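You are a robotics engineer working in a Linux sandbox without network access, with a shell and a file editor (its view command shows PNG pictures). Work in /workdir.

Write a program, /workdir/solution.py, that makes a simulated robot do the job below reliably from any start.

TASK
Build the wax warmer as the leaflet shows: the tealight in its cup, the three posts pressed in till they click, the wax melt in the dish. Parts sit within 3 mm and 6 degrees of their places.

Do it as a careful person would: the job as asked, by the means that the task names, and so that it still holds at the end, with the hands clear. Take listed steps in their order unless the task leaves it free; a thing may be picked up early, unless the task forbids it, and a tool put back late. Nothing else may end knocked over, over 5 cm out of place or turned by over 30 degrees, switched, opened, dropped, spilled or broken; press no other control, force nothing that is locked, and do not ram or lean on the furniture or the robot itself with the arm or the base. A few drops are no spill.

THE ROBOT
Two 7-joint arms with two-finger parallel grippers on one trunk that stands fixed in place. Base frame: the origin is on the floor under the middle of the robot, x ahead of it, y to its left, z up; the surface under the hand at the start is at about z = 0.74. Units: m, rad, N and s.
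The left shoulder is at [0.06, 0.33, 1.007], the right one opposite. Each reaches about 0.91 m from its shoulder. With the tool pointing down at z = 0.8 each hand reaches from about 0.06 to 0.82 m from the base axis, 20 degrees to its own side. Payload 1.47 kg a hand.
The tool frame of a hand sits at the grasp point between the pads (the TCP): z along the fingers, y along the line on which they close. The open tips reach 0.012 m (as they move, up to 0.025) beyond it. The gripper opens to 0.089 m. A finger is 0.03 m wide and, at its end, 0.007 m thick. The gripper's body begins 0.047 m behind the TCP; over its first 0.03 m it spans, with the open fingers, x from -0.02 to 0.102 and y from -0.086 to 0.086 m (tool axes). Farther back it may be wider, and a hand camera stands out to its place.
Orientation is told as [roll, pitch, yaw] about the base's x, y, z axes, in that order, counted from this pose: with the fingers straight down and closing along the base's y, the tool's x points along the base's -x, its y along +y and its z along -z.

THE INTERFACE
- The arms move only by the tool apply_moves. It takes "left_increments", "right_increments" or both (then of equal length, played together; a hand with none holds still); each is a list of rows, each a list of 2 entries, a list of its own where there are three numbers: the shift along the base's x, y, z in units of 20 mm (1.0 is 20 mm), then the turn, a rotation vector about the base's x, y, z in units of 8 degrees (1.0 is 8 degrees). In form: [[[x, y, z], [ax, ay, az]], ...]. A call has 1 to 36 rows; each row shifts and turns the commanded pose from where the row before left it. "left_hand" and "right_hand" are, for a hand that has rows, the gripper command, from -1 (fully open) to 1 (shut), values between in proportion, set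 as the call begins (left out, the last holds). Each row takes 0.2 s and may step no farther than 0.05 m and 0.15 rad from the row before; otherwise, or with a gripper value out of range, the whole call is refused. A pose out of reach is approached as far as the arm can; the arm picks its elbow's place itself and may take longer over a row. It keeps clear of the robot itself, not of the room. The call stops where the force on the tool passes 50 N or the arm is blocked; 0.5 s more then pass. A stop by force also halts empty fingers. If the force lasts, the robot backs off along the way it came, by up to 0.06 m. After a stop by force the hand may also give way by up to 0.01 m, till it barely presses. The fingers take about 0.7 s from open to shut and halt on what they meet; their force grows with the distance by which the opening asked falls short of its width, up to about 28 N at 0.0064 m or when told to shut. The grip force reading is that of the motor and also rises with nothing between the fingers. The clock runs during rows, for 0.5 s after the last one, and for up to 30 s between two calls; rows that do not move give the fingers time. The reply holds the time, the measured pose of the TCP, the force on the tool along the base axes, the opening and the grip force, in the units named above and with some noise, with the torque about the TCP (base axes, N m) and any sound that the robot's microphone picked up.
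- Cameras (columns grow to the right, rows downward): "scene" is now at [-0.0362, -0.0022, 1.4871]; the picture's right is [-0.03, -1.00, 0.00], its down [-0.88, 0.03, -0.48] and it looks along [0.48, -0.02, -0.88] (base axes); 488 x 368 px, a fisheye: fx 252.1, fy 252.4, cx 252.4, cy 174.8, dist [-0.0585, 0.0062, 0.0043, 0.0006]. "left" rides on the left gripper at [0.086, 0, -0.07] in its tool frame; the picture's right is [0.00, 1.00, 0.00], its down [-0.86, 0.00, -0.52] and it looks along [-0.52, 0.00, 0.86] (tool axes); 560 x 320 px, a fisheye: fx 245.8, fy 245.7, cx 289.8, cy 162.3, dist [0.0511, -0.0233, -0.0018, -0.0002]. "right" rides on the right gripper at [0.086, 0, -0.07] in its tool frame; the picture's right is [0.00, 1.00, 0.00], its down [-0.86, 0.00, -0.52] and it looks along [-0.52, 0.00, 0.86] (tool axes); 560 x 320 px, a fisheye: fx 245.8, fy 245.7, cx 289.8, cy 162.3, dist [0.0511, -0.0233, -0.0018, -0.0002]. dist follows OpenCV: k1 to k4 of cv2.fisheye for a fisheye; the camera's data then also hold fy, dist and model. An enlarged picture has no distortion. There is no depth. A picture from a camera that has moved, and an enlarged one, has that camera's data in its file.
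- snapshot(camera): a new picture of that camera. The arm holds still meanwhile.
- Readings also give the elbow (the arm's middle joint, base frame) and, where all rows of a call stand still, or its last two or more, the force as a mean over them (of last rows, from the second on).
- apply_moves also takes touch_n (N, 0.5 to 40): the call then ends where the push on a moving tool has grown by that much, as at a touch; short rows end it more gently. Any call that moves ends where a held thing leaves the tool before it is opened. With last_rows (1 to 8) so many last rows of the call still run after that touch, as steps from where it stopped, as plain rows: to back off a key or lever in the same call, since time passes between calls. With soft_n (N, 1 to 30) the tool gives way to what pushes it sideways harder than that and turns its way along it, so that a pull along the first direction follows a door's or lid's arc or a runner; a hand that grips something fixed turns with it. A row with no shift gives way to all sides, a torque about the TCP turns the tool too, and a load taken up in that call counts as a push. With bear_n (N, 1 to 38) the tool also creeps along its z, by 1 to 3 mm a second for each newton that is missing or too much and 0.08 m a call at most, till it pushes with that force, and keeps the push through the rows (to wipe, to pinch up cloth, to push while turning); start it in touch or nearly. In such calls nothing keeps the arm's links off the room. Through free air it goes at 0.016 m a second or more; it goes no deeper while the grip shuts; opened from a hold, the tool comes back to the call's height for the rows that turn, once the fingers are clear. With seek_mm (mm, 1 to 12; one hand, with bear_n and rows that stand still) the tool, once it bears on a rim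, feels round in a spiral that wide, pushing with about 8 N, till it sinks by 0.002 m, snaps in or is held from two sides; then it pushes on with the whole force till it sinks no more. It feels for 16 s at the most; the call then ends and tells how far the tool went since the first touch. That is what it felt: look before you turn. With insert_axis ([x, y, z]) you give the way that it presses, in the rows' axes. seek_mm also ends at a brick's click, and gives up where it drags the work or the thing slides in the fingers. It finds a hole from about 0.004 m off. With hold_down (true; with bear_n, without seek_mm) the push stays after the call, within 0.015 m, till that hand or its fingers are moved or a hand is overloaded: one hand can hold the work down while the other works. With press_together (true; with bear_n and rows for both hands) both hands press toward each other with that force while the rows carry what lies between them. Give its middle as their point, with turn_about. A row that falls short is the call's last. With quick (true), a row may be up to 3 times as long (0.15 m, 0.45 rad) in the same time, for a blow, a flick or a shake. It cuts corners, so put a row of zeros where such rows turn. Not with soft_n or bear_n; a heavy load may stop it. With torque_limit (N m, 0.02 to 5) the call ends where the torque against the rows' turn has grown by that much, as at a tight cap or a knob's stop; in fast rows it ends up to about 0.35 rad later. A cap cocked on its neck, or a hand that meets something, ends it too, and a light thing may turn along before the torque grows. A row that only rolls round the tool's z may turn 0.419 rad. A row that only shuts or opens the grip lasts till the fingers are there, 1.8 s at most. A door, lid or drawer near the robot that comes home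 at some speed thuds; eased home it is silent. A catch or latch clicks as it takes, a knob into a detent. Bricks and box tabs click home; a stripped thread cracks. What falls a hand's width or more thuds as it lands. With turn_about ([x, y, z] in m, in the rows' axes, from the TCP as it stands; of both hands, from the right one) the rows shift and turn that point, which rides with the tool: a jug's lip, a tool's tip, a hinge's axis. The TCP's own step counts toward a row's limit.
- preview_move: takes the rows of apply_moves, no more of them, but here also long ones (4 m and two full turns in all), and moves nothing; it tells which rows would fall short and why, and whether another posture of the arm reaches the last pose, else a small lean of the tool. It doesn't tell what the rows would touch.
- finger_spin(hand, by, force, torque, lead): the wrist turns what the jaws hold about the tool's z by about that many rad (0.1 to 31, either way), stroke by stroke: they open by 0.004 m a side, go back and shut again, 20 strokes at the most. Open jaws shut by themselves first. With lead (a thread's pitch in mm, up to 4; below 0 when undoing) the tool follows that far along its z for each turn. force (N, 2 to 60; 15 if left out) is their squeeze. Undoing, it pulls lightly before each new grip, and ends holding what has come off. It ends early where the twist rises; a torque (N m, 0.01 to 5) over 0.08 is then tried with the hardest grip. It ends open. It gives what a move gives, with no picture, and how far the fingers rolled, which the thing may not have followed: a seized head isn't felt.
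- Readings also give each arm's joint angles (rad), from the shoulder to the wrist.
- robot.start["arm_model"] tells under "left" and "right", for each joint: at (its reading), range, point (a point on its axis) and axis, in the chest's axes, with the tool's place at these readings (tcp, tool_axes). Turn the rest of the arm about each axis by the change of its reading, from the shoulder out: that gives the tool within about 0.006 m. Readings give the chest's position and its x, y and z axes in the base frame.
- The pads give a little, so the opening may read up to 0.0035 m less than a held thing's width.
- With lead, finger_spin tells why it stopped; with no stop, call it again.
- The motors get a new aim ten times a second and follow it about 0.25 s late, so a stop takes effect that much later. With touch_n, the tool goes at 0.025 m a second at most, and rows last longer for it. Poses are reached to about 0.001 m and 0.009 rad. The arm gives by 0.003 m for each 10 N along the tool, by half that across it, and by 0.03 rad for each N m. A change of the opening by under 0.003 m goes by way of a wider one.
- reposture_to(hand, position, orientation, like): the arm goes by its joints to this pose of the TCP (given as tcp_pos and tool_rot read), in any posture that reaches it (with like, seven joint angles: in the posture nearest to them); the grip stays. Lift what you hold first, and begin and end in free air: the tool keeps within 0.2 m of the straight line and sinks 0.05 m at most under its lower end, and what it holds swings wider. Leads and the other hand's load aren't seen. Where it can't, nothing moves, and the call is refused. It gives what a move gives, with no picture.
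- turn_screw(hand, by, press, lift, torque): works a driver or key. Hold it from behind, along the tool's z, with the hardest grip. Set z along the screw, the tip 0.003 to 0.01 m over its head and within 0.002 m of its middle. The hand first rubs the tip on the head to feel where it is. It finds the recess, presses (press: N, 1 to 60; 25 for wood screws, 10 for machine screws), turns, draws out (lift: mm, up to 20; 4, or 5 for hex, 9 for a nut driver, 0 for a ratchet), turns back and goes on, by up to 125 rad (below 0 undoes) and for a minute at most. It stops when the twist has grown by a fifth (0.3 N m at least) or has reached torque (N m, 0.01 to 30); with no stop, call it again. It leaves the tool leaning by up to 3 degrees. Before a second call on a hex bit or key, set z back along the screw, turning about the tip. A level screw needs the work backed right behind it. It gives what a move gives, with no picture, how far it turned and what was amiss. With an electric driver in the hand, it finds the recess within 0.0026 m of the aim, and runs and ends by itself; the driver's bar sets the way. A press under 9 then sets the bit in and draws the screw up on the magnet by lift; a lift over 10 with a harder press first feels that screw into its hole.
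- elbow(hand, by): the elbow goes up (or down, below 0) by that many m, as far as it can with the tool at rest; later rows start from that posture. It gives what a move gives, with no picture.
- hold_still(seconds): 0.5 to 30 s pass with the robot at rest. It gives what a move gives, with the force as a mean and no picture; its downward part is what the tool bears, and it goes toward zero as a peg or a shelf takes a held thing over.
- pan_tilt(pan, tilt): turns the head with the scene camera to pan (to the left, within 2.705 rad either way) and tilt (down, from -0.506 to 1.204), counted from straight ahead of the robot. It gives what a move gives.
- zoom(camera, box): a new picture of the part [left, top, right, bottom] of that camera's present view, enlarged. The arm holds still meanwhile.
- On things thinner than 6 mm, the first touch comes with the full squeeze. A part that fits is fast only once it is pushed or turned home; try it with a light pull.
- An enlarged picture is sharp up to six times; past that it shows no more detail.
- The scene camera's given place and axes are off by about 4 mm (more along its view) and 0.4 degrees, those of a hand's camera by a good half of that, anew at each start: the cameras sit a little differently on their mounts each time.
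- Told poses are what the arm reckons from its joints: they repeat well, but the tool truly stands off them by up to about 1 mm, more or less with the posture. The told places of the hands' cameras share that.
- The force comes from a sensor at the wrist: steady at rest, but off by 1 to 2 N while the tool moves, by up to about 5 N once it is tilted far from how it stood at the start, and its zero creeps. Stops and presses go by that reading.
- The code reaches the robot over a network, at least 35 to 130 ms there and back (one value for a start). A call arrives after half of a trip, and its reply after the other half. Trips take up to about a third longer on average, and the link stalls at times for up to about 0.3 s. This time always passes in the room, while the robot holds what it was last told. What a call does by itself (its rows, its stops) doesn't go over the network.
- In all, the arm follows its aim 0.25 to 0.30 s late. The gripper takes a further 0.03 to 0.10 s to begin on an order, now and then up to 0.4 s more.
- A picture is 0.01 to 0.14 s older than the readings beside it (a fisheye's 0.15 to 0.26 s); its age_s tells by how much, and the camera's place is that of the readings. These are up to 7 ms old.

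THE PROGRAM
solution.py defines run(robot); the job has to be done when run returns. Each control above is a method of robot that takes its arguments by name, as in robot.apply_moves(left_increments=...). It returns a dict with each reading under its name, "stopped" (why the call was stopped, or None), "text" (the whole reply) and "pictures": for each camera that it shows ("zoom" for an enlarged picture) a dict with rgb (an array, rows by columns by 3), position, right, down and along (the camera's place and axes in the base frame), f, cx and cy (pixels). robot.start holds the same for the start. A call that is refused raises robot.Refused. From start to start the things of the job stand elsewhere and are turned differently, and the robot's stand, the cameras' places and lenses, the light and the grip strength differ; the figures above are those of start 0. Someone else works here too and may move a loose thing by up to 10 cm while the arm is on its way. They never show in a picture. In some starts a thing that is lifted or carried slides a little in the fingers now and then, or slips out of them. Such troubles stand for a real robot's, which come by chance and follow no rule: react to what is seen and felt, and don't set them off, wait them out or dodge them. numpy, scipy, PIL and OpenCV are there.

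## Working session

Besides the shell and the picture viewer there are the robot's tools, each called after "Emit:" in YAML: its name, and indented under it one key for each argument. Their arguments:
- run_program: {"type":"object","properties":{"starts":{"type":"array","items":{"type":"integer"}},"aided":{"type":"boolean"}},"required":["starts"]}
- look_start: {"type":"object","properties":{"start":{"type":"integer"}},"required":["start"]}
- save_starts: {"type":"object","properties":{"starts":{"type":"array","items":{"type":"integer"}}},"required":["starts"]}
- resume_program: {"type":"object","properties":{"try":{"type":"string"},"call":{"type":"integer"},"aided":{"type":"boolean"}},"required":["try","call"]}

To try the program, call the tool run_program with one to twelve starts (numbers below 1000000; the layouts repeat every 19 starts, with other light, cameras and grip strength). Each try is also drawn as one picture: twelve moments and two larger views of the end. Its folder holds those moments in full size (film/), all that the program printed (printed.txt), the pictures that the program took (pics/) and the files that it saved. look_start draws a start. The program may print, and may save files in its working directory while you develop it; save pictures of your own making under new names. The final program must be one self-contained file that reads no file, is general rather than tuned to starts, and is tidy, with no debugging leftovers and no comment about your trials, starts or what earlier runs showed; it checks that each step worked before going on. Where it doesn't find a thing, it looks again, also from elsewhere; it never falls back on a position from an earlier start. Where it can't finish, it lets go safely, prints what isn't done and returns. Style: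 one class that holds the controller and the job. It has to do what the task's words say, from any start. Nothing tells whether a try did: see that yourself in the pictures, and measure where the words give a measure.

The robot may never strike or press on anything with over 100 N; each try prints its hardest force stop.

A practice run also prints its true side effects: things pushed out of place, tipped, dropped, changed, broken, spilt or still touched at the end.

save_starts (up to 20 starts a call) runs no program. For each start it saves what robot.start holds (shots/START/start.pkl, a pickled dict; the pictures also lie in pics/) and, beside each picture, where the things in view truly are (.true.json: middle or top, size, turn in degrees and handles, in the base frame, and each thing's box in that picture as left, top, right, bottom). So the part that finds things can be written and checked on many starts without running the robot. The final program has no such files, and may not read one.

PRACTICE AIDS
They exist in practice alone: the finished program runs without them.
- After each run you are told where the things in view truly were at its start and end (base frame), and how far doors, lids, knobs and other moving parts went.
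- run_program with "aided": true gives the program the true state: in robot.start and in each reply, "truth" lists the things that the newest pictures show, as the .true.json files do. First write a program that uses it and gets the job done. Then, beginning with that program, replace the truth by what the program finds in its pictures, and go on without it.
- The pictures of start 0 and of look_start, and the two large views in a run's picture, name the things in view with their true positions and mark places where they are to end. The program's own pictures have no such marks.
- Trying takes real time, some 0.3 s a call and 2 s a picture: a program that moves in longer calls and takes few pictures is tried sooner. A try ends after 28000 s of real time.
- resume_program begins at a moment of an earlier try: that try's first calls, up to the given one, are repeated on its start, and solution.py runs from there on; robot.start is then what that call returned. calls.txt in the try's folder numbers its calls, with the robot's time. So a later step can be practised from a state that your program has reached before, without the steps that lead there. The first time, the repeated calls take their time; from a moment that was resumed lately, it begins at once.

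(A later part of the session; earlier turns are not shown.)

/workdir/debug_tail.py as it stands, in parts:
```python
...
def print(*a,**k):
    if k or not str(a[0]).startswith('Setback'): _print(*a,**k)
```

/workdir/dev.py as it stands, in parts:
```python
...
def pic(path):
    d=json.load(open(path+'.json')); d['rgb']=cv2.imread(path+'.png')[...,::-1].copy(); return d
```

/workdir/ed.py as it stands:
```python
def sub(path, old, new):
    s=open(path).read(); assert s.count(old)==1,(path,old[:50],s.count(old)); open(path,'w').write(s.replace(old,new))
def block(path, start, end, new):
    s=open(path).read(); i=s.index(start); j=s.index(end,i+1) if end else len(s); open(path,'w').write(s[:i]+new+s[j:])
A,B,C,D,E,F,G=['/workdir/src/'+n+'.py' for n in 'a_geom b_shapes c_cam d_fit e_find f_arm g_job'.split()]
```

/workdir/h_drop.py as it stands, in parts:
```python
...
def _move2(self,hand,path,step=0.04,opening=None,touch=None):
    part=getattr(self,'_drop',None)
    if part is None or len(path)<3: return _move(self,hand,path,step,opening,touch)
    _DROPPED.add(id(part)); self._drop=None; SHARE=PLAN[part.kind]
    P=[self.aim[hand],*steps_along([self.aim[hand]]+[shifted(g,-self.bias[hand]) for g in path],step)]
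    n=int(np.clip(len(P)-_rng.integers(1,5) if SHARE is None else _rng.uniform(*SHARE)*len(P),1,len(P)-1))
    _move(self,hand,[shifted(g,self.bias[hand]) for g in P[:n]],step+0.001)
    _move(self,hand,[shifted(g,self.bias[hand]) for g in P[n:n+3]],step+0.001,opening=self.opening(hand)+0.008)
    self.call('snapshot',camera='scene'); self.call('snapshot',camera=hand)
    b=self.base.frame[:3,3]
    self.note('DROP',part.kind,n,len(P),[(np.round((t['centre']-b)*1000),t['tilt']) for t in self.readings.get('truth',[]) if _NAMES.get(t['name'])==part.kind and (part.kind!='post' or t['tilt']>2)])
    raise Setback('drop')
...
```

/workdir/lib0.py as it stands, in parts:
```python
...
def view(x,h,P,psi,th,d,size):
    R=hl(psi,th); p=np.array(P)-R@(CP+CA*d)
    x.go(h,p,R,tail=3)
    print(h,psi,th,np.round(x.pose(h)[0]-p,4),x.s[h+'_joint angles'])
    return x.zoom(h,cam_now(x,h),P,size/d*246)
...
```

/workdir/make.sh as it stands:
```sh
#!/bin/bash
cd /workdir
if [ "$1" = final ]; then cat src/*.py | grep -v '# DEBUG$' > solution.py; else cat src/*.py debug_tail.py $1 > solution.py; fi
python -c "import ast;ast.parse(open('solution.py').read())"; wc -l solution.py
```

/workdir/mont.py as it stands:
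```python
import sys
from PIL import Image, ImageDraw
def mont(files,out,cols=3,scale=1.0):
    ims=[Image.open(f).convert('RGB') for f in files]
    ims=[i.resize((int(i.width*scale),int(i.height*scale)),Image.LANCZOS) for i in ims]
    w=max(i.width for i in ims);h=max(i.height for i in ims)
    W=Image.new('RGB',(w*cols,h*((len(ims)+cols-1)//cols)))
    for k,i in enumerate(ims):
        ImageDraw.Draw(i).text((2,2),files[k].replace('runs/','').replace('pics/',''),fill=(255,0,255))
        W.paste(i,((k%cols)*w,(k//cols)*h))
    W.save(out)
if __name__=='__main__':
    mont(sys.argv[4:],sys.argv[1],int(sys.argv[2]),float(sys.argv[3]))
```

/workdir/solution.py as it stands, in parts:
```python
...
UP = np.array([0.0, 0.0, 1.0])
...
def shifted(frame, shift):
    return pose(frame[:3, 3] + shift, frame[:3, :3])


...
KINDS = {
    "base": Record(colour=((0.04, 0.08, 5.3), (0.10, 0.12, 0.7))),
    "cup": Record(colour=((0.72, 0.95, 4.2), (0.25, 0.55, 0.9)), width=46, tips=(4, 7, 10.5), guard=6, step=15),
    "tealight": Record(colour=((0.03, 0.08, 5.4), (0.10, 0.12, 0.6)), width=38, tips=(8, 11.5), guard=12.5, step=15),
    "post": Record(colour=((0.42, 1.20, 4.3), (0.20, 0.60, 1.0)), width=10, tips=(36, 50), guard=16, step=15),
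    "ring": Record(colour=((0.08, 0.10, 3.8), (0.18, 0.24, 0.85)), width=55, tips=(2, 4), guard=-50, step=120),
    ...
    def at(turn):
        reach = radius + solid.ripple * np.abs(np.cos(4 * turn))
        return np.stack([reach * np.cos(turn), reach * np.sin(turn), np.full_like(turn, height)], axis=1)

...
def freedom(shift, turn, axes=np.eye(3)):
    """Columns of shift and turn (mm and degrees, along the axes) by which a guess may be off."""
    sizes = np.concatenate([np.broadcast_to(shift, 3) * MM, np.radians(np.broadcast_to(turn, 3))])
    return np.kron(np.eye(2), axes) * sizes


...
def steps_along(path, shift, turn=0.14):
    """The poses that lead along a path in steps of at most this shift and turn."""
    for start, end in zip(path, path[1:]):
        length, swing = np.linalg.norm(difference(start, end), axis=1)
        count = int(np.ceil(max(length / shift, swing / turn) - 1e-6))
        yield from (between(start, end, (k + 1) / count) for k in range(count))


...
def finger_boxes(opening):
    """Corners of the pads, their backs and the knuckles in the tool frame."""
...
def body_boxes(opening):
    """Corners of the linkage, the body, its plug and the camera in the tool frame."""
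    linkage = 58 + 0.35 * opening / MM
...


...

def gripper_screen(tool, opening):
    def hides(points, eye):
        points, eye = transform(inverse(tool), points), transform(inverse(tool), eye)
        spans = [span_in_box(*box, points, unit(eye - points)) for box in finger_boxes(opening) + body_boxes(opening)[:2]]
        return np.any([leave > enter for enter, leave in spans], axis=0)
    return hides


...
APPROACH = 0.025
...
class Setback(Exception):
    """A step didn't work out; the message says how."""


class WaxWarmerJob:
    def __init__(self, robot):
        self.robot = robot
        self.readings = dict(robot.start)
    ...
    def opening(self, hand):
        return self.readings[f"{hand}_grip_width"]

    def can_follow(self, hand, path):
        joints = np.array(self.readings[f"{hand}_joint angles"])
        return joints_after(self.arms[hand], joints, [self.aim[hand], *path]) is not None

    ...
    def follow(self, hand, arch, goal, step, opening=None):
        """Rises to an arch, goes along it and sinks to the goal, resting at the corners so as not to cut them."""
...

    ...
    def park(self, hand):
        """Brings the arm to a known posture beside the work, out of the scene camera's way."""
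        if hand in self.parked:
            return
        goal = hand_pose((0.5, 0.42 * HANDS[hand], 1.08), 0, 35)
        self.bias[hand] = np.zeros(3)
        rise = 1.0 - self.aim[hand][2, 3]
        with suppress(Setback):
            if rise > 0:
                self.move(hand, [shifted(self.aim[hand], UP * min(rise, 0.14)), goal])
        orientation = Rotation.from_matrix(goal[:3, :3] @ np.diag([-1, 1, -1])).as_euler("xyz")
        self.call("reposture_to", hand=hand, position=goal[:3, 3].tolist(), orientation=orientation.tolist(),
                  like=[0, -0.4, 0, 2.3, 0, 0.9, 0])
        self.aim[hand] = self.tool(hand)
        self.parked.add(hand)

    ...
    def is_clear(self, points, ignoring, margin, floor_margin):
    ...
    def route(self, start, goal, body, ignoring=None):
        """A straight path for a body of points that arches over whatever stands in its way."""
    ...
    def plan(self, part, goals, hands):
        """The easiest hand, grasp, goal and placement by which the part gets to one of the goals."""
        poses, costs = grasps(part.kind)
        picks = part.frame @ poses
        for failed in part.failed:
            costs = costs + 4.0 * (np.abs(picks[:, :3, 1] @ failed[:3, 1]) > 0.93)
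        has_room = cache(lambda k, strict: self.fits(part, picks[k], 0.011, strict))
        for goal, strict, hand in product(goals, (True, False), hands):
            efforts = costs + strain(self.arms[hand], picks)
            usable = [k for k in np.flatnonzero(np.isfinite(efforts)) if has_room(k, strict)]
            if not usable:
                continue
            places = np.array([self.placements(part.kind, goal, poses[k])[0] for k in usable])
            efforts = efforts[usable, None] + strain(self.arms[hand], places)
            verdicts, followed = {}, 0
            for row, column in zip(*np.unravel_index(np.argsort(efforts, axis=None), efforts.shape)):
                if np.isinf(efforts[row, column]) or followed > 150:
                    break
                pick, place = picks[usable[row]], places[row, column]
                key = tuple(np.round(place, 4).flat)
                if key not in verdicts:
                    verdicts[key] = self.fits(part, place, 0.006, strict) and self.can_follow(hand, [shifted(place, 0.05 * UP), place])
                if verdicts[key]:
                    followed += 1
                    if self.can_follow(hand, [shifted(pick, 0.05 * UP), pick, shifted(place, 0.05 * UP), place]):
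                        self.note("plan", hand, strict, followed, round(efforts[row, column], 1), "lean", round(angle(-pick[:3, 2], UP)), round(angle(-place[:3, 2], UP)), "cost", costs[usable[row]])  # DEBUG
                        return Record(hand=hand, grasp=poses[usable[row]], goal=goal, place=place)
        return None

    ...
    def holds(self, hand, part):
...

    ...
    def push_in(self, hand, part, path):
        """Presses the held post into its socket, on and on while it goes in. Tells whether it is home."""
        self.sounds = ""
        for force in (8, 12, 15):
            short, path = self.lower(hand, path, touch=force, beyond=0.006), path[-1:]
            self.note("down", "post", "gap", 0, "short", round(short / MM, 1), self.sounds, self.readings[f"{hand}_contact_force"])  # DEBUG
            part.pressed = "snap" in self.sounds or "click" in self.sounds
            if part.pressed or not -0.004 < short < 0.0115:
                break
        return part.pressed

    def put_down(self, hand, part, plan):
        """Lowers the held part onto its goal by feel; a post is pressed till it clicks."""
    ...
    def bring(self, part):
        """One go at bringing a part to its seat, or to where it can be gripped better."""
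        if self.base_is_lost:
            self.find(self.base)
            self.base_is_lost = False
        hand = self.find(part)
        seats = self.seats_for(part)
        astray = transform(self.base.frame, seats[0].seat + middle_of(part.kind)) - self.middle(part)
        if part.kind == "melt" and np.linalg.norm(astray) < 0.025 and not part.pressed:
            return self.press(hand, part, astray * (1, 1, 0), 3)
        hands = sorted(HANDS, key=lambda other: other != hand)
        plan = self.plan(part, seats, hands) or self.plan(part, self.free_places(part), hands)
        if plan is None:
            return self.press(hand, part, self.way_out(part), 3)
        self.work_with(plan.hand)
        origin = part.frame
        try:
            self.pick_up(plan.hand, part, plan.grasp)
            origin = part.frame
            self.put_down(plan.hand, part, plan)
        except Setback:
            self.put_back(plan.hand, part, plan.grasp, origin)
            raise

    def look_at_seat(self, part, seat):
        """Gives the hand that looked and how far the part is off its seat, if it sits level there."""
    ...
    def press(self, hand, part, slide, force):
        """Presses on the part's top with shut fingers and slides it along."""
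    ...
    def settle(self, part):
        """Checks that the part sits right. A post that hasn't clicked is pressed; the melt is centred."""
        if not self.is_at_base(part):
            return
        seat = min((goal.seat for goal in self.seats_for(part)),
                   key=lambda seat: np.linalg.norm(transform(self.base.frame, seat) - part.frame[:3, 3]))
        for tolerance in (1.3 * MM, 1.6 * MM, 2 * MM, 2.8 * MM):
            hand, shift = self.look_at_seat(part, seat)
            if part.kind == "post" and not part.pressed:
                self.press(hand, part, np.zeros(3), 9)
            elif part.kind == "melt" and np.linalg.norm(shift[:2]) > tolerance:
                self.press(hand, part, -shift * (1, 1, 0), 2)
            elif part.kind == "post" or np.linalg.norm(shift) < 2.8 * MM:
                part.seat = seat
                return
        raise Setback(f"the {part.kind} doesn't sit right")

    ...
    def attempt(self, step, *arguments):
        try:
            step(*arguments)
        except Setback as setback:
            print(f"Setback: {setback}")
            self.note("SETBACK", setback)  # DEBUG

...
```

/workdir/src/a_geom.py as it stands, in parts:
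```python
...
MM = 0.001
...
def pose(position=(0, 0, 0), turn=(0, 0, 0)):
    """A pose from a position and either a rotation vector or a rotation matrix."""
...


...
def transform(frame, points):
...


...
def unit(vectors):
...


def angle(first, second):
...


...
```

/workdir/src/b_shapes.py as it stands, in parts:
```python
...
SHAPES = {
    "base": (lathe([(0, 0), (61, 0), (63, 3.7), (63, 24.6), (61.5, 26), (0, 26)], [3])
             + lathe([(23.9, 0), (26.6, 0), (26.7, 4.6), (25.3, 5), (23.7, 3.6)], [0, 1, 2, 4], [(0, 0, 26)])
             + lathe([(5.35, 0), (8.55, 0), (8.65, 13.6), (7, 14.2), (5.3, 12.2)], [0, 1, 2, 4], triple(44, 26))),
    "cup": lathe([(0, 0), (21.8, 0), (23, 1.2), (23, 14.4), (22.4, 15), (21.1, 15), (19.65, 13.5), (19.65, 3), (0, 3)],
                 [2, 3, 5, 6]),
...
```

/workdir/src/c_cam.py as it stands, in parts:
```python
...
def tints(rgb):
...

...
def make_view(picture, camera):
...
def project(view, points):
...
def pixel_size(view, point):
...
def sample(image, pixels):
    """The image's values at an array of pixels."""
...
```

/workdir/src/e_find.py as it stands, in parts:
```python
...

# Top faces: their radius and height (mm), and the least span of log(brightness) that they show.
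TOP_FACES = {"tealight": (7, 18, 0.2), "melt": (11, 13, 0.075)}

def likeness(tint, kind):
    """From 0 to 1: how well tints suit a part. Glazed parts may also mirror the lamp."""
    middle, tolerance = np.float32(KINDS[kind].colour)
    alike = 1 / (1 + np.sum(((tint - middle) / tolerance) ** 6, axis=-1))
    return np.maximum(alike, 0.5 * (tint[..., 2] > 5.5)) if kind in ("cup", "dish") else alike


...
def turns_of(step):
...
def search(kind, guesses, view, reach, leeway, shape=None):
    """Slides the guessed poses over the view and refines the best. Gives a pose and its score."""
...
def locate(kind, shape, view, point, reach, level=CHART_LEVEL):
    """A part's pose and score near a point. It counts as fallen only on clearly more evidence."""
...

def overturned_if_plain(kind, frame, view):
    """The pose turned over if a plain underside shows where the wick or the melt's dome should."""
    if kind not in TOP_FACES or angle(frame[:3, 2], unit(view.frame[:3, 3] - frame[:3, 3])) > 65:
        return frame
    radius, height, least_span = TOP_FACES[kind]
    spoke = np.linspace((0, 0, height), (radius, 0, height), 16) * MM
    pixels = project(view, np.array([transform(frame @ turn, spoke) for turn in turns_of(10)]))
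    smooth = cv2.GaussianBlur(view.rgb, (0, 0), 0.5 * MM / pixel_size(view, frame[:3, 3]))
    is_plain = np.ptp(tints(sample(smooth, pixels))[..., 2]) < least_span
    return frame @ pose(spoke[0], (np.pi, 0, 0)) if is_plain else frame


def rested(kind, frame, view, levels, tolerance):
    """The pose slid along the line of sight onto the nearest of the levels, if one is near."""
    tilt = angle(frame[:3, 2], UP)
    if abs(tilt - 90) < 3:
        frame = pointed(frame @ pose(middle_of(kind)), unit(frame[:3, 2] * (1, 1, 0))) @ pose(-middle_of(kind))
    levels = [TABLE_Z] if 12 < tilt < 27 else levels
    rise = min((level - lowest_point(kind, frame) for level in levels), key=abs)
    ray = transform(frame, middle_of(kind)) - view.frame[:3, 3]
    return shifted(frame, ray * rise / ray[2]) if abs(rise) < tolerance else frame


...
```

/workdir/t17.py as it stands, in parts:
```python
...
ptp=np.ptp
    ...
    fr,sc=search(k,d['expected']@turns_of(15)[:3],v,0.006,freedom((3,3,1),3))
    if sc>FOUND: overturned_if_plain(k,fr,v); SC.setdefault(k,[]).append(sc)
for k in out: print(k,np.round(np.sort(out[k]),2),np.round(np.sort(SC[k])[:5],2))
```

Emit:
run_program:
  starts: [131,134,137,140,143,146]
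  aided: true

```text
start 131: the program ran to its end; ended at 284 s after 148 calls; force stops 0; side effects: none; picture: runs/034_start131/film.png
truly, at the start (base frame, m): warmer base middle [0.497, 0.019, 0.76], turned 9.0 degrees; amber candle cup middle [0.556, -0.23, 0.756], turned 118.0 degrees; white tealight middle [0.385, -0.124, 0.752], turned 158.0 degrees; three-armed ring middle [0.666, -0.024, 0.745], turned -4.0 degrees; melt dish middle [0.66, -0.327, 0.761], turned 138.0 degrees; flower wax melt middle [0.6, -0.11, 0.749], turned -130.0 degrees; brass post middle [0.637, 0.265, 0.794], turned 90.0 degrees; brass post middle [0.637, 0.205, 0.794], turned 90.0 degrees; brass post middle [0.637, 0.145, 0.794], turned 90.0 degrees; post board middle [0.575, 0.205, 0.754], turned -90.0 degrees; dish board middle [0.584, -0.247, 0.744], turned -96.0 degrees; teal t-shirt middle [0.573, 0.534, 0.79], its own corners (two of the hem, then the upper outer ends) [[0.672, 0.491, 0.746], [0.64, 0.51, 0.745], [0.67, 0.574, 0.775], [0.67, 0.559, 0.748]], the middle of its top edge [0.514, 0.556, 0.822], 12% lying open; washing basket middle [0.57, 0.54, 0.782], turned -90.0 degrees
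truly, at the end (base frame, m): warmer base middle [0.497, 0.019, 0.76], turned 9.0 degrees; amber candle cup middle [0.497, 0.019, 0.773], turned 126.0 degrees; white tealight middle [0.497, 0.019, 0.782], turned -90.0 degrees; three-armed ring middle [0.666, -0.024, 0.745], turned -4.0 degrees; melt dish middle [0.66, -0.327, 0.761], turned 138.0 degrees; flower wax melt middle [0.6, -0.11, 0.749], turned -130.0 degrees; brass post middle [0.637, 0.265, 0.794], turned 90.0 degrees; brass post middle [0.637, 0.205, 0.794], turned 90.0 degrees; brass post middle [0.637, 0.145, 0.794], turned 90.0 degrees; teal t-shirt middle [0.573, 0.534, 0.79], its own corners (two of the hem, then the upper outer ends) [[0.672, 0.491, 0.746], [0.64, 0.51, 0.745], [0.67, 0.574, 0.775], [0.67, 0.559, 0.748]], the middle of its top edge [0.514, 0.556, 0.822], 12% lying open; washing basket middle [0.57, 0.54, 0.782], turned -90.0 degrees; folded teal t-shirt middle [0.629, -0.579, 0.769], turned -89.0 degrees; dish board middle [0.584, -0.247, 0.744], turned -96.0 degrees; folded teal t-shirt middle [0.646, -0.574, 0.749], turned -91.0 degrees; post board middle [0.575, 0.205, 0.754], turned -90.0 degrees
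Not done: not in place are post, post, post, ring, dish, melt

start 134: the program ran to its end; ended at 488 s after 207 calls; force stops 0; side effects: none; picture: runs/034_start134/film.png
truly, at the start (base frame, m): warmer base middle [0.563, -0.018, 0.76], turned 57.0 degrees; amber candle cup middle [0.597, -0.157, 0.756], turned -135.0 degrees; white tealight middle [0.72, -0.347, 0.757], turned 46.0 degrees; three-armed ring middle [0.574, 0.192, 0.754], turned -61.0 degrees; melt dish middle [0.422, -0.228, 0.752], turned -124.0 degrees; flower wax melt middle [0.577, -0.324, 0.758], turned -24.0 degrees; brass post middle [0.687, 0.265, 0.794], turned 90.0 degrees; brass post middle [0.687, 0.205, 0.794], turned 90.0 degrees; brass post middle [0.687, 0.145, 0.794], turned 90.0 degrees; dish board middle [0.625, -0.235, 0.744], turned -90.0 degrees; teal t-shirt middle [0.623, 0.534, 0.79], its own corners (two of the hem, then the upper outer ends) [[0.722, 0.491, 0.746], [0.69, 0.51, 0.745], [0.72, 0.574, 0.775], [0.72, 0.559, 0.748]], the middle of its top edge [0.564, 0.556, 0.822], 12% lying open; washing basket middle [0.62, 0.54, 0.782], turned -90.0 degrees
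truly, at the end (base frame, m): warmer base middle [0.563, -0.018, 0.76], turned 57.0 degrees; amber candle cup middle [0.562, -0.018, 0.773], turned -108.0 degrees; white tealight middle [0.443, -0.116, 0.752], turned 94.0 degrees; three-armed ring middle [0.574, 0.192, 0.754], turned -61.0 degrees; melt dish middle [0.422, -0.228, 0.752], turned -124.0 degrees; flower wax melt middle [0.577, -0.324, 0.758], turned -24.0 degrees; brass post middle [0.687, 0.265, 0.794], turned 90.0 degrees; brass post middle [0.687, 0.205, 0.794], turned 90.0 degrees; brass post middle [0.687, 0.145, 0.794], turned 90.0 degrees; teal t-shirt middle [0.623, 0.534, 0.79], its own corners (two of the hem, then the upper outer ends) [[0.722, 0.491, 0.746], [0.69, 0.51, 0.745], [0.72, 0.574, 0.775], [0.72, 0.559, 0.748]], the middle of its top edge [0.564, 0.556, 0.822], 12% lying open; washing basket middle [0.62, 0.54, 0.782], turned -90.0 degrees; folded teal t-shirt middle [0.679, -0.579, 0.769], turned -89.0 degrees; dish board middle [0.625, -0.235, 0.744], turned -90.0 degrees; folded teal t-shirt middle [0.696, -0.574, 0.749], turned -91.0 degrees; post board middle [0.625, 0.205, 0.754], turned -90.0 degrees
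Not done: not in place are tealight, post, post, post, ring, dish, melt

start 137: the program ran to its end; ended at 275 s after 133 calls; force stops 0; side effects: none; picture: runs/034_start137/film.png
truly, at the start (base frame, m): warmer base middle [0.742, -0.137, 0.76], turned 1.0 degrees; amber candle cup middle [0.559, -0.314, 0.753], turned -81.0 degrees; white tealight middle [0.527, -0.15, 0.752], turned 159.0 degrees; three-armed ring middle [0.591, 0.017, 0.754], turned -17.0 degrees; melt dish middle [0.568, -0.45, 0.753], turned -105.0 degrees; flower wax melt middle [0.683, -0.457, 0.749], turned 67.0 degrees; brass post middle [0.737, 0.165, 0.794], turned 90.0 degrees; brass post middle [0.737, 0.105, 0.794], turned 90.0 degrees; brass post middle [0.737, 0.045, 0.794], turned 90.0 degrees; dish board middle [0.675, -0.335, 0.744], turned -90.0 degrees; post board middle [0.675, 0.105, 0.754], turned -90.0 degrees
truly, at the end (base frame, m): warmer base middle [0.742, -0.137, 0.76], turned 1.0 degrees; amber candle cup middle [0.742, -0.136, 0.773], turned -5.0 degrees; white tealight middle [0.742, -0.136, 0.782], turned 42.0 degrees; three-armed ring middle [0.591, 0.017, 0.754], turned -17.0 degrees; melt dish middle [0.568, -0.45, 0.753], turned -105.0 degrees; flower wax melt middle [0.683, -0.457, 0.749], turned 67.0 degrees; brass post middle [0.737, 0.165, 0.794], turned 90.0 degrees; brass post middle [0.737, 0.105, 0.794], turned 90.0 degrees; brass post middle [0.737, 0.045, 0.794], turned 90.0 degrees; teal t-shirt middle [0.673, 0.434, 0.79], its own corners (two of the hem, then the upper outer ends) [[0.772, 0.391, 0.746], [0.74, 0.41, 0.745], [0.77, 0.474, 0.775], [0.77, 0.459, 0.748]], the middle of its top edge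 [0.615, 0.456, 0.822], 12% lying open; washing basket middle [0.67, 0.44, 0.782], turned -90.0 degrees; dish board middle [0.675, -0.335, 0.744], turned -90.0 degrees
Not done: not in place are post, post, post, ring, dish, melt

start 140: the program ran to its end; ended at 352 s after 177 calls; force stops 0; side effects: none; picture: runs/034_start140/film.png
truly, at the start (base frame, m): warmer base middle [0.572, 0.077, 0.76], turned -97.0 degrees; amber candle cup middle [0.557, -0.094, 0.756], turned -76.0 degrees; white tealight middle [0.528, -0.224, 0.761], turned 46.0 degrees; three-armed ring middle [0.385, 0.19, 0.745], turned 77.0 degrees; melt dish middle [0.396, -0.051, 0.752], turned 149.0 degrees; flower wax melt middle [0.439, -0.132, 0.749], turned 44.0 degrees; brass post middle [0.637, 0.365, 0.794], turned 90.0 degrees; brass post middle [0.637, 0.305, 0.794], turned 90.0 degrees; brass post middle [0.637, 0.245, 0.794], turned 90.0 degrees; post board middle [0.575, 0.305, 0.754], turned -90.0 degrees; dish board middle [0.575, -0.135, 0.744], turned -90.0 degrees; teal t-shirt middle [0.573, 0.634, 0.79], its own corners (two of the hem, then the upper outer ends) [[0.673, 0.591, 0.746], [0.64, 0.609, 0.745], [0.67, 0.674, 0.775], [0.67, 0.659, 0.748]], the middle of its top edge [0.515, 0.656, 0.822], 12% lying open; washing basket middle [0.57, 0.64, 0.782], turned -90.0 degrees; wax warmer leaflet middle [0.838, 0.092, 0.873], turned -83.0 degrees
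truly, at the end (base frame, m): warmer base middle [0.572, 0.077, 0.76], turned -96.0 degrees; amber candle cup middle [0.572, 0.077, 0.773], turned -68.0 degrees; white tealight middle [0.572, 0.077, 0.782], turned 101.0 degrees; three-armed ring middle [0.385, 0.19, 0.745], turned 77.0 degrees; melt dish middle [0.396, -0.051, 0.752], turned 149.0 degrees; flower wax melt middle [0.439, -0.132, 0.749], turned 44.0 degrees; brass post middle [0.637, 0.365, 0.794], turned 90.0 degrees; brass post middle [0.637, 0.305, 0.794], turned 90.0 degrees; brass post middle [0.637, 0.245, 0.794], turned 90.0 degrees; folded teal t-shirt middle [0.629, -0.479, 0.769], turned -89.0 degrees; folded teal t-shirt middle [0.646, -0.474, 0.749], turned -91.0 degrees; post board middle [0.575, 0.305, 0.754], turned -90.0 degrees; teal t-shirt middle [0.573, 0.634, 0.79], its own corners (two of the hem, then the upper outer ends) [[0.673, 0.591, 0.746], [0.64, 0.609, 0.745], [0.67, 0.674, 0.775], [0.67, 0.659, 0.748]], the middle of its top edge [0.515, 0.656, 0.822], 12% lying open; washing basket middle [0.57, 0.64, 0.782], turned -90.0 degrees; dish board middle [0.575, -0.135, 0.744], turned -90.0 degrees
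Not done: not in place are post, post, post, ring, dish, melt

start 143: the program ran to its end; ended at 185 s after 108 calls; force stops 0; side effects: none; picture: runs/034_start143/film.png
truly, at the start (base frame, m): warmer base middle [0.702, -0.071, 0.76], turned -17.0 degrees; amber candle cup middle [0.523, -0.046, 0.747], turned -129.0 degrees; white tealight middle [0.629, -0.302, 0.761], turned 71.0 degrees; three-armed ring middle [0.593, 0.167, 0.754], turned 178.0 degrees; melt dish middle [0.761, -0.362, 0.761], turned -80.0 degrees; flower wax melt middle [0.673, -0.417, 0.749], turned -88.0 degrees; brass post middle [0.737, 0.215, 0.794], turned 90.0 degrees; brass post middle [0.737, 0.155, 0.794], turned 90.0 degrees; brass post middle [0.737, 0.095, 0.794], turned 90.0 degrees; post board middle [0.675, 0.155, 0.754], turned -90.0 degrees; dish board middle [0.675, -0.285, 0.744], turned -90.0 degrees
truly, at the end (base frame, m): warmer base middle [0.702, -0.071, 0.76], turned -17.0 degrees; amber candle cup middle [0.702, -0.071, 0.773], turned -116.0 degrees; white tealight middle [0.702, -0.071, 0.782], turned 36.0 degrees; three-armed ring middle [0.593, 0.167, 0.754], turned 178.0 degrees; melt dish middle [0.761, -0.362, 0.761], turned -80.0 degrees; flower wax melt middle [0.673, -0.417, 0.749], turned -88.0 degrees; brass post middle [0.737, 0.215, 0.794], turned 90.0 degrees; brass post middle [0.737, 0.155, 0.794], turned 90.0 degrees; brass post middle [0.737, 0.095, 0.794], turned 90.0 degrees; teal t-shirt middle [0.673, 0.484, 0.79], its own corners (two of the hem, then the upper outer ends) [[0.772, 0.441, 0.746], [0.74, 0.46, 0.745], [0.77, 0.524, 0.775], [0.77, 0.509, 0.748]], the middle of its top edge [0.615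, 0.506, 0.822], 12% lying open; washing basket middle [0.67, 0.49, 0.782], turned -90.0 degrees; dish board middle [0.675, -0.285, 0.744], turned -90.0 degrees; folded teal t-shirt middle [0.729, -0.629, 0.769], turned -89.0 degrees
Not done: not in place are post, post, post, ring, dish, melt

start 146: the program ran to its end; ended at 507 s after 239 calls; force stops 0; side effects: none; picture: runs/034_start146/film.png
truly, at the start (base frame, m): warmer base middle [0.587, 0.001, 0.76], turned 172.0 degrees; amber candle cup middle [0.368, -0.327, 0.747], turned 73.0 degrees; white tealight middle [0.536, -0.246, 0.761], turned 56.0 degrees; three-armed ring middle [0.382, 0.122, 0.745], turned -31.0 degrees; melt dish middle [0.615, -0.142, 0.761], turned 22.0 degrees; flower wax melt middle [0.461, -0.205, 0.754], turned 58.0 degrees; brass post middle [0.637, 0.265, 0.794], turned 90.0 degrees; brass post middle [0.637, 0.205, 0.794], turned 90.0 degrees; brass post middle [0.637, 0.145, 0.794], turned 90.0 degrees; dish board middle [0.575, -0.235, 0.744], turned -90.0 degrees; post board middle [0.575, 0.205, 0.754], turned -90.0 degrees
truly, at the end (base frame, m): warmer base middle [0.587, 0.001, 0.76], turned 172.0 degrees; amber candle cup middle [0.587, 0.001, 0.773], turned 18.0 degrees; white tealight middle [0.367, -0.036, 0.759], turned 102.0 degrees; three-armed ring middle [0.382, 0.122, 0.745], turned -31.0 degrees; melt dish middle [0.615, -0.142, 0.761], turned 22.0 degrees; flower wax melt middle [0.461, -0.205, 0.754], turned 58.0 degrees; brass post middle [0.637, 0.265, 0.794], turned 90.0 degrees; brass post middle [0.637, 0.205, 0.794], turned 90.0 degrees; brass post middle [0.637, 0.145, 0.794], turned 90.0 degrees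; teal t-shirt middle [0.573, 0.534, 0.79], its own corners (two of the hem, then the upper outer ends) [[0.672, 0.491, 0.746], [0.64, 0.51, 0.745], [0.67, 0.574, 0.775], [0.67, 0.559, 0.748]], the middle of its top edge [0.514, 0.556, 0.822], 12% lying open; washing basket middle [0.57, 0.54, 0.782], turned -90.0 degrees; folded teal t-shirt middle [0.629, -0.579, 0.769], turned -89.0 degrees; folded teal t-shirt middle [0.646, -0.574, 0.749], turned -91.0 degrees; dish board middle [0.575, -0.235, 0.744], turned -90.0 degrees; post board middle [0.575, 0.205, 0.754], turned -90.0 degrees
Not done: not in place are tealight, post, post, post, ring, dish, melt
```

```bash
cd /workdir && for d in runs/034_*; do echo == $d; sed -n '/DROP/,$p' $d/log.txt | grep -E 'DROP|final|plan|VERDICT|SETBACK|CRASH|press' | grep -v -E "drop$|in its seat" | sed -E 's/ +/ /g; s/^[0-9]+s //' | cut -c1-75; done
```

```text
== runs/034_start131
c79 DROP tealight 4 8 [(array([-81., -73., 18.]), 90)]
c98 final | err [-0.5 2.5 -0.4] tilt 90.0 90
c98 plan right True 4 17.2 lean 15 52 cost 4.0
c123 final | err [-1.2 0.1 -0.6] tilt 1.5 0
c123 plan right True 1 0.7 lean 2 0 cost 0.0
c148 VERDICT FAIL cu 0.0,-0,0 te 0.0,0,0 ri 163.4,-104,0 di 382.5,-98,0 me 
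== runs/034_start134
c64 DROP tealight 17 20 [(array([ 62., -66., 20.]), 90)]
c83 final | err [-3.1 6.5 -0.4] tilt 90.0 90
c86 press [ 0.041 -0.019 0. ] 0 [0.1, -0.1, 1.0]
c96 final | err [1.2 0.5 0.9] tilt 179.7 180
c96 plan right True 6 15.7 lean 40 37 cost 6.0
c123 final | err [-8.8 -2.1 -5.1] tilt 90.0 90
c123 plan right True 1 12.0 lean 20 32 cost 4.0
c150 final | err [0.6 1.2 0.9] tilt 179.3 180
c150 plan right True 1 14.4 lean 40 37 cost 8.0
c185 final | err [-7.4 -1. -0.4] tilt 90.0 90
c185 plan right True 1 11.8 lean 20 32 cost 4.0
c207 VERDICT FAIL cu 1.0,-0,0 te 154.9,-30,157 ri 199.3,-95,0 di 252.9,-107
== runs/034_start137
c65 DROP tealight 10 13 [(array([-130., 1., 5.]), 180)]
c90 final | err [1.5 1.1 0.9] tilt 179.7 180
c90 plan right True 10 16.0 lean 40 37 cost 6.0
c101 SETBACK stopped in row 2 (right hand): the held thing left the tool; t
c109 final | err [0.9 0.9 0.2] tilt 0.8 0
c109 plan right True 1 1.6 lean 14 15 cost 0.0
c133 VERDICT FAIL cu 1.0,-0,0 te 1.0,0,0 ri 204.7,-95,11 di 358.1,-106,3 me
== runs/034_start140
c65 DROP tealight 14 17 [(array([ -3., -95., 4.]), 180)]
c82 final | err [ 0.8 -1. 7.1] tilt 0.3 180
c82 plan left True 1 1.4 lean 15 15 cost 0.0
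c107 final | err [ 1. -0.8 0. ] tilt 162.6 162
c107 plan left False 1 15.3 lean 38 30 cost 8.0
c139 final | err [-8. 2.6 -5.8] tilt 90.0 90
c142 press [-0.045 0. 0. ] 0 [-0.2, -0.2, 0.4]
c152 final | err [-0.8 -0.6 -0.5] tilt 1.7 0
c152 plan right True 1 3.2 lean 13 15 cost 0.0
c177 VERDICT FAIL cu 0.0,-0,0 te 0.0,0,0 ri 207.5,-104,0 di 217.6,-107,0 me
== runs/034_start143
c65 DROP tealight 10 13 [(array([ -24., -112., 23.]), 29)]
c84 final | err [-1.8 1.4 -6.7] tilt 30.5 29
c84 plan right True 1 2.1 lean 16 15 cost 0.0
c108 VERDICT FAIL cu 0.0,-0,0 te 0.0,0,0 ri 250.8,-95,0 di 296.9,-98,0 me 3
== runs/034_start146
c78 DROP tealight 12 15 [(array([ -32., -121., 5.]), 180)]
c101 final | err [-0.3 -1.3 0.9] tilt 179.5 180
c101 plan right False 2 14.6 lean 30 47 cost 8.0
c136 final | err [-8.7 0.5 -5.6] tilt 90.0 90
c136 plan left True 1 19.9 lean 20 32 cost 4.0
c163 final | err [0.9 0.2 0.8] tilt 179.9 180
c163 plan left True 1 14.4 lean 40 37 cost 8.0
c196 final | err [-1.5 0.9 -3.7] tilt 179.3 180
c196 plan right False 1 15.5 lean 30 47 cost 8.0
c229 final | err [-8.4 -0.5 -6.3] tilt 90.0 90
c229 plan left True 1 10.8 lean 20 30 cost 4.0
c236 SETBACK the tealight has moved
c239 VERDICT FAIL cu 0.0,-0,0 te 223.1,-23,90 ri 227.0,-104,0 di 145.7,-98,
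```

```bash
cd /workdir && grep -E ' c(11[5-9]|12[0-3]) ' runs/034_start134/log.txt; grep -E ' c(13[0-6]) ' runs/034_start146/log.txt;  grep -E ' c(82) ' runs/034_start140/log.txt; f(){ for v in $(grep -E " c($2) (inspect|second)" runs/034_start$1/log.txt | awk '{print $NF}'); do ls runs/034_start$1/$v*; done; }; python mont.py pics/m.png 5 0.45 $(f 134 '11[5-9]|12[0-3]') $(f 146 '13[0-6]') $(f 140 82)
```

```text
277s c119 spot tealight 0.44 | err [-1.4  1.1  0.5] tilt 85.3 90
287s c121 inspect left tealight 0.45 | err [-8.3  1.1 -1.1] tilt 89.2 90 v021
291s c123 second left tealight 0.55 | err [-8.8 -2.1 -5.1] tilt 90.2 90 v022
291s c123 final | err [-8.8 -2.1 -5.1] tilt 90.0 90
291s c123 plan right True 1 12.0 lean 20 32 cost 4.0
290s c132 spot tealight 0.39 | err [-1.1 -0.6  0.4] tilt 85.7 90
301s c134 inspect right tealight 0.55 | err [-7.7 -2.4 -3. ] tilt 89.3 90 v023
305s c136 second right tealight 0.58 | err [-8.7  0.5 -5.6] tilt 89.8 90 v024
305s c136 final | err [-8.7  0.5 -5.6] tilt 90.0 90
305s c136 plan left True 1 19.9 lean 20 32 cost 4.0
174s c82 inspect left tealight 0.65 | err [ 0.4 -0.7  6.3] tilt 0.3 180 v014
174s c82 final | err [ 0.8 -1.   7.1] tilt 0.3 180
174s c82 plan left True 1 1.4 lean 15 15 cost 0.0
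```

View /workdir/pics/m.png

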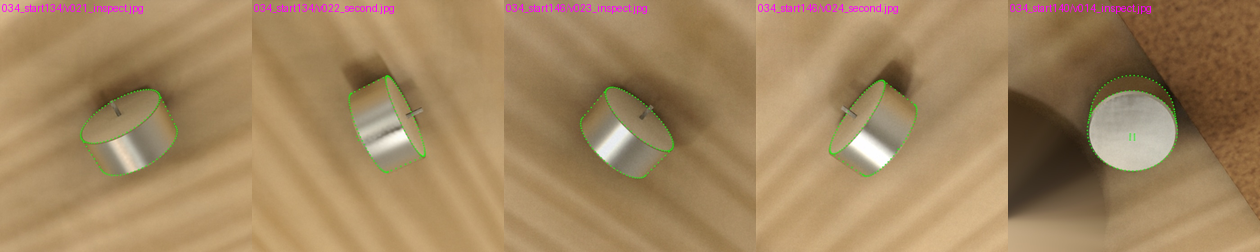

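```bash
cd /workdir && python - <<'P'
from ed import *
block(E,'def overturned_if_plain','def rested(','''def with_true_top(kind, frame, view):
    """Settles which end of the tealight or the melt faces the view: the underside is plain."""
    if kind not in TOP_FACES:
        return frame
    face = TOP_FACES[kind]
    spoke = np.linspace((0, 0, face.height), (face.radius, 0, face.height), 16) * MM
    turned_over = pose(spoke[0], (np.pi, 0, 0))
    for facing in (frame, frame @ turned_over):
        if angle(facing[:3, 2], unit(view.frame[:3, 3] - transform(facing, spoke[0]))) < face.slant:
            pixels = project(view, np.array([transform(facing @ turn, spoke) for turn in turns_of(10)]))
            smooth = cv2.GaussianBlur(view.rgb, (0, 0), 0.5 * MM / pixel_size(view, frame[:3, 3]))
            return facing if np.ptp(tints(sample(smooth, pixels))[..., 2]) > face.contrast else facing @ turned_over
    return frame


''')
block(E,'# Top faces','\n\ndef likeness','''# Where the wick and the melt's dome show, up to which slant, and their least span of log(brightness).
TOP_FACES = {"tealight": Record(radius=4.5, height=18, slant=78, contrast=0.2),
             "melt": Record(radius=11, height=13, slant=55, contrast=0.075)}
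''')
s=open(G).read().replace('overturned_if_plain','with_true_top'); open(G,'w').write(s)
P
sed -i 's/overturned_if_plain/with_true_top/' t15.py t17.py
cat > t18.py <<'P'
from dev import *
import os,re
V=[]; ptp=np.ptp
def spy(a): V.append(round(float(ptp(a)),2)); return ptp(a)
np.ptp=spy
def match(d,tag):
    o=cv2.resize(cv2.imread(glob.glob(f'{d}/{tag}_*')[0]),(48,48),interpolation=cv2.INTER_AREA)[12:36,12:36].astype(float)
    if d not in TH: TH[d]={j:cv2.resize(cv2.imread(j),(48,48),interpolation=cv2.INTER_AREA)[12:36,12:36].astype(float) for j in glob.glob(d+'/pics/*_zoom.png')}
    return min(TH[d],key=lambda j:np.abs(TH[d][j]/TH[d][j].mean((0,1))-o/o.mean((0,1))).mean())[:-4]
TH={}; up=[]
for d in sorted(glob.glob('runs/03[034]_*')+glob.glob('runs/029_*')):
    n=0
    for l in open(d+'/log.txt'):
        m=re.search(r'(inspect|second) \w+ tealight (\S+) \| err \[(.*?)\] tilt (\S+) (\S+) (v\d+)',l)
        if not m or np.abs(np.float32(m[3].split())).max()>10 or n>7: continue
        n+=1; v=make_view(pic(match(d,m[6])),Record(correction=np.eye(4),gains=np.float32([1,1,1])))
        p=v.frame[:3,3]+v.frame[:3,2]*(0.755-v.frame[2,3])/v.frame[2,2]
        f,sc=locate('tealight',SHAPES['tealight'],v,p,0.012); V.clear(); g=with_true_top('tealight',f,v)
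        if sc<0.3: continue
        if int(m[5])<35: up+=V
        else: print(d[5:],m[6],'true',m[5],'err',m[3],round(sc,2),round(angle(f[:3,2],-v.frame[:3,2])),V,flush=True)
print(sorted(up))
P
timeout 560 python t18.py
```

```text
033_start115 v019 true 180 err 0.  0.4 4.5 0.5 149 [0.08]
033_start118 v021 true 180 err -2.2 -0.5  4.3 0.55 30 [0.04]
033_start118 v035 true 180 err  0.1 -0.2  6.7 0.44 9 [0.05]
033_start118 v049 true 180 err  0.4 -0.8  6.6 0.44 8 [0.04]
033_start118 v063 true 180 err 0.1 1.1 6.1 0.43 6 [0.06]
033_start121 v021 true 180 err -1.5  1.6  5.1 0.62 30 [0.11]
033_start121 v029 true 161 err -2.4  2.2  5.5 0.37 11 [0.05]
033_start121 v045 true 159 err -2.3  2.   5.3 0.32 11 [0.04]
033_start121 v061 true 158 err -3.6  1.7  4.9 0.31 11 [0.05]
034_start131 v016 true 90 err 0.6 0.9 3.2 0.34 119 [0.09]
034_start131 v017 true 90 err 0.1 1.8 1.4 0.41 91 []
034_start134 v015 true 90 err -6.1  4.9  3.6 0.32 89 []
034_start134 v017 true 180 err -0.3 -0.1  4.6 0.45 31 [0.08]
034_start134 v021 true 90 err -8.3  1.1 -1.1 0.44 116 [0.38]
034_start134 v022 true 90 err -8.8 -2.1 -5.1 0.47 104 []
034_start134 v026 true 180 err -0.9  0.2  4.5 0.41 171 [0.05]
034_start134 v031 true 90 err -8.2 -0.1 -1.1 0.48 114 [0.36]
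034_start137 v016 true 180 err -0.5  0.4  3.8 0.51 31 [0.05]
034_start140 v014 true 180 err  0.4 -0.7  6.3 0.5 9 [0.14]
034_start140 v021 true 162 err -1.6  1.   5.8 0.33 7 [0.05]
034_start140 v022 true 162 err  1.  -0.8  0.  0.33 172 [0.02]
034_start140 v028 true 90 err -9.1 -0.6 -3.1 0.45 119 [0.39]
034_start140 v029 true 90 err -8.   2.6 -5.8 0.41 81 []
034_start146 v017 true 180 err -0.8 -1.1 -2.  0.49 31 [0.05]
034_start146 v018 true 180 err -1.   0.7 -3.  0.6 34 [0.04]
034_start146 v023 true 90 err -7.7 -2.4 -3.  0.54 113 [0.4]
034_start146 v024 true 90 err -8.7  0.5 -5.6 0.45 109 [0.24]
034_start146 v028 true 180 err -0.6  0.6  4.7 0.41 13 [0.06]
034_start146 v034 true 180 err -0.7 -0.5 -1.6 0.42 172 [0.03]
034_start146 v035 true 180 err -1.5  0.9 -3.7 0.55 34 [0.01]
[0.41, 0.43, 0.45, 0.45, 0.45, 0.46, 0.46, 0.47, 0.47, 0.47, 0.47, 0.48, 0.48, 0.49, 0.49, 0.5, 0.5, 0.5, 0.5, 0.5, 0.5, 0.51, 0.51, 0.52, 0.52, 0.54, 0.54, 0.55, 0.55, 0.56, 0.57, 0.57, 0.58, 0.59, 0.6, 0.61, 0.64]
```

```bash
cd /workdir && python t17.py
```

```text
tealight [0.36 0.39 0.4  0.41 0.41 0.42 0.42 0.42 0.43 0.43 0.43 0.43 0.43 0.44 0.44 0.44 0.44 0.45 0.46 0.46 0.46 0.47 0.47 0.47 0.47 0.47 0.47 0.47 0.47 0.48 0.49 0.49 0.5  0.51 0.51 0.52 0.67] [0.39 0.75 0.75 0.76 0.76]
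melt [0.15 0.17 0.17 0.17 0.19 0.19 0.19 0.19 0.19 0.19 0.2  0.2  0.2  0.2  0.22 0.23 0.24 0.24 0.24 0.24 0.24 0.24 0.25 0.25 0.25 0.25 0.27 0.27 0.27 0.28 0.28 0.28 0.28 0.28 0.28 0.29 0.3  0.31 0.36] [0.69 0.7  0.71 0.73 0.73]
```

```bash
cd /workdir && python - <<'P'
from ed import *
sub(G,'''            part.pressed = "snap" in self.sounds or "click" in self.sounds
''','''            part.pressed = self.heard_click()
''')
sub(G,'''    def can_follow(self''','''    def heard_click(self):
        return "snap" in self.sounds or "click" in self.sounds

    def can_follow(self''')
block(G,'        for tolerance in (1.3','            elif part.kind == "post" or','''        for force, tolerance in zip((9, 18, None, None), np.array((1.3, 1.6, 2, 2.8)) * MM):
            hand, shift = self.look_at_seat(part, seat)
            if part.kind == "post" and force and not part.pressed:
                self.sounds = ""
                self.press(hand, part, np.zeros(3), force)
                part.pressed = self.heard_click()
            elif part.kind == "melt" and np.linalg.norm(shift[:2]) > tolerance:
                self.press(hand, part, -shift * (1, 1, 0), 2)
''')
sub(G,'''    """A step didn't work out; the message says how."""

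''','''    """A step didn't work out; the message says how."""


FAILURES = (Setback, ValueError, cv2.error)

''')
sub(G,'''        except Setback:
            self.put_back''','''        except FAILURES:
            self.put_back''')
sub(G,'except Setback as setback:','except FAILURES as setback:')
P
./make.sh final; awk 'length>120{print FILENAME":"FNR": "$0}' solution.py; grep -n -i -E 'debug|LAST|note\(|keep\(|truth|start [0-9]' solution.py; python - <<'P'
import ast,re
s=open('/workdir/solution.py').read(); t=ast.parse(s)
for n in ast.walk(t):
    if isinstance(n,ast.FunctionDef):
        if len(re.findall(r'\b'+n.name+r'\b',s))<2: print('unused fn',n.name)
        st={x.id for x in ast.walk(n) if isinstance(x,ast.Name) and isinstance(x.ctx,ast.Store)}|{a.arg for a in n.args.args}
        ld={x.id for x in ast.walk(n) if isinstance(x,ast.Name) and isinstance(x.ctx,ast.Load)}
        if st-ld-{'_','self'}: print(n.name,st-ld-{'_'})
for n in t.body:
    if isinstance(n,ast.Assign):
        for x in ast.walk(n.targets[0]):
            if isinstance(x,ast.Name) and len(re.findall(r'\b'+x.id+r'\b',s))<2: print('unused',x.id)
P
```

```text
1481 solution.py
solution.py:373:     return np.max([solid.profile.max(axis=0) + (np.hypot(*solid.at[:2]), solid.at[2]) for solid in SHAPES[kind]], axis=0)
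solution.py:744:         spans = [span_in_box(*box, points, unit(eye - points)) for box in finger_boxes(opening) + body_boxes(opening)[:2]]
solution.py:868:         poses = [self.aim[hand], *steps_along([self.aim[hand]] + [shifted(goal, -self.bias[hand]) for goal in path], step)]
solution.py:875:             rows = [[(shift / 0.02).tolist(), (np.degrees(turn) / 8).tolist()] for shift, turn in map(difference, leg, leg[1:])]
solution.py:974:             lifts.append(next((lift for lift in heights if self.is_clear(points + lift * UP, ignoring, 0.018, 0.012)), 0.25))
solution.py:1195:         return self.is_clear(transform(tool, points), part, *((play / 2 - 2.6 * MM, 0.5 * MM) if strict else (-0.3 * MM, -4 * MM)))
solution.py:1218:                     verdicts[key] = self.fits(part, place, 0.006, strict) and self.can_follow(hand, [shifted(place, 0.05 * UP), place])
solution.py:1283:         return self.readings[f"{hand}_grip_force"] > 5 and abs(self.opening(hand) + MM - KINDS[part.kind].width * MM) < 0.004
solution.py:1296:             self.follow(hand, self.route(self.aim[hand], level, body, part), shifted(place, (APPROACH + slide) * UP), 0.025)
solution.py:1353:                 return self.put_down(hand, part, Record(grasp=grasp, goal=Record(seat=None, frame=origin), place=origin @ grasp))
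solution.py:1390:         frame, score = search(part.kind, expected @ turns_of(KINDS[part.kind].step)[:3], view, 0.006, freedom((3, 3, 1), 3))
1113:        last = np.array([0.6, 0, TABLE_Z]) if part.frame is None else np.append(self.middle(part)[:2], TABLE_Z)
1124:        for place in sorted([last, *grid], key=lambda place: np.linalg.norm(place - last)):
unused fn run
unused fn __init__
```

```bash
cd /workdir && python - <<'P'
from ed import *
sub(E,'''    return np.max([solid.profile.max(axis=0) + (np.hypot(*solid.at[:2]), solid.at[2]) for solid in SHAPES[kind]], axis=0)
''','''    reaches = [solid.profile.max(axis=0) + (np.hypot(*solid.at[:2]), solid.at[2]) for solid in SHAPES[kind]]
    return np.max(reaches, axis=0)
''')
sub(F,'''def gripper_screen(tool, opening):
    def hides''','''def gripper_screen(tool, opening):
    boxes = finger_boxes(opening) + body_boxes(opening)[:2]

    def hides''')
sub(F,'for box in finger_boxes(opening) + body_boxes(opening)[:2]]','for box in boxes]')
sub(G,'''        poses = [self.aim[hand], *steps_along([self.aim[hand]] + [shifted(goal, -self.bias[hand]) for goal in path], step)]
''','''        goals = [shifted(goal, -self.bias[hand]) for goal in path]
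        poses = [self.aim[hand], *steps_along([self.aim[hand], *goals], step)]
''')
sub(G,'''            rows = [[(shift / 0.02).tolist(), (np.degrees(turn) / 8).tolist()] for shift, turn in map(difference, leg, leg[1:])]
''','''            rows = [[(shift / 0.02).tolist(), (np.degrees(turn) / 8).tolist()]
                    for shift, turn in map(difference, leg, leg[1:])]
''')
sub(G,'''            lifts.append(next((lift for lift in heights if self.is_clear(points + lift * UP, ignoring, 0.018, 0.012)), 0.25))
''','''            clear = (lift for lift in heights if self.is_clear(points + lift * UP, ignoring, 0.018, 0.012))
            lifts.append(next(clear, 0.25))
''')
sub(G,'''        return self.is_clear(transform(tool, points), part, *((play / 2 - 2.6 * MM, 0.5 * MM) if strict else (-0.3 * MM, -4 * MM)))
''','''        margins = (play / 2 - 2.6 * MM, 0.5 * MM) if strict else (-0.3 * MM, -4 * MM)
        return self.is_clear(transform(tool, points), part, *margins)
''')
sub(G,'''                key = tuple(np.round(place, 4).flat)
''','''                key, descent = tuple(np.round(place, 4).flat), [shifted(place, 0.05 * UP), place]
''')
sub(G,'and self.can_follow(hand, [shifted(place, 0.05 * UP), place])','and self.can_follow(hand, descent)')
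sub(G,'pick, shifted(place, 0.05 * UP), place]):','pick, *descent]):')
sub(G,'''        return self.readings[f"{hand}_grip_force"] > 5 and abs(self.opening(hand) + MM - KINDS[part.kind].width * MM) < 0.004
''','''        misfit = abs(self.opening(hand) + MM - KINDS[part.kind].width * MM)
        return self.readings[f"{hand}_grip_force"] > 5 and misfit < 0.004
''')
sub(G,'''        try:
            self.follow(hand, self.route(self.aim[hand], level, body, part), shifted(place, (APPROACH + slide) * UP), 0.025)
''','''        arch = self.route(self.aim[hand], level, body, part)
        try:
            self.follow(hand, arch, shifted(place, (APPROACH + slide) * UP), 0.025)
''')
sub(G,'''        with suppress(Setback):
            if self.holds(hand, part):
                return self.put_down(hand, part, Record(grasp=grasp, goal=Record(seat=None, frame=origin), place=origin @ grasp))
''','''        way_back = Record(grasp=grasp, goal=Record(seat=None, frame=origin), place=origin @ grasp)
        with suppress(*FAILURES):
            if self.holds(hand, part):
                return self.put_down(hand, part, way_back)
''')
sub(G,'''        frame, score = search(part.kind, expected @ turns_of(KINDS[part.kind].step)[:3], view, 0.006, freedom((3, 3, 1), 3))
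''','''        guesses = expected @ turns_of(KINDS[part.kind].step)[:3]
        frame, score = search(part.kind, guesses, view, 0.006, freedom((3, 3, 1), 3))
''')
P
./make.sh final; awk 'length>120{print FILENAME":"FNR": "$0}' solution.py
cp h_drop.py h_drop3.py; sed -i 's/_rng.integers(1,5)/_rng.integers(3,5)/; s/^PLAN=.*/PLAN=dict(tealight=None,melt=None)/' h_drop3.py; ./make.sh h_drop3.py; cp -r src old/src_035
```

```text
1492 solution.py
1605 solution.py
```

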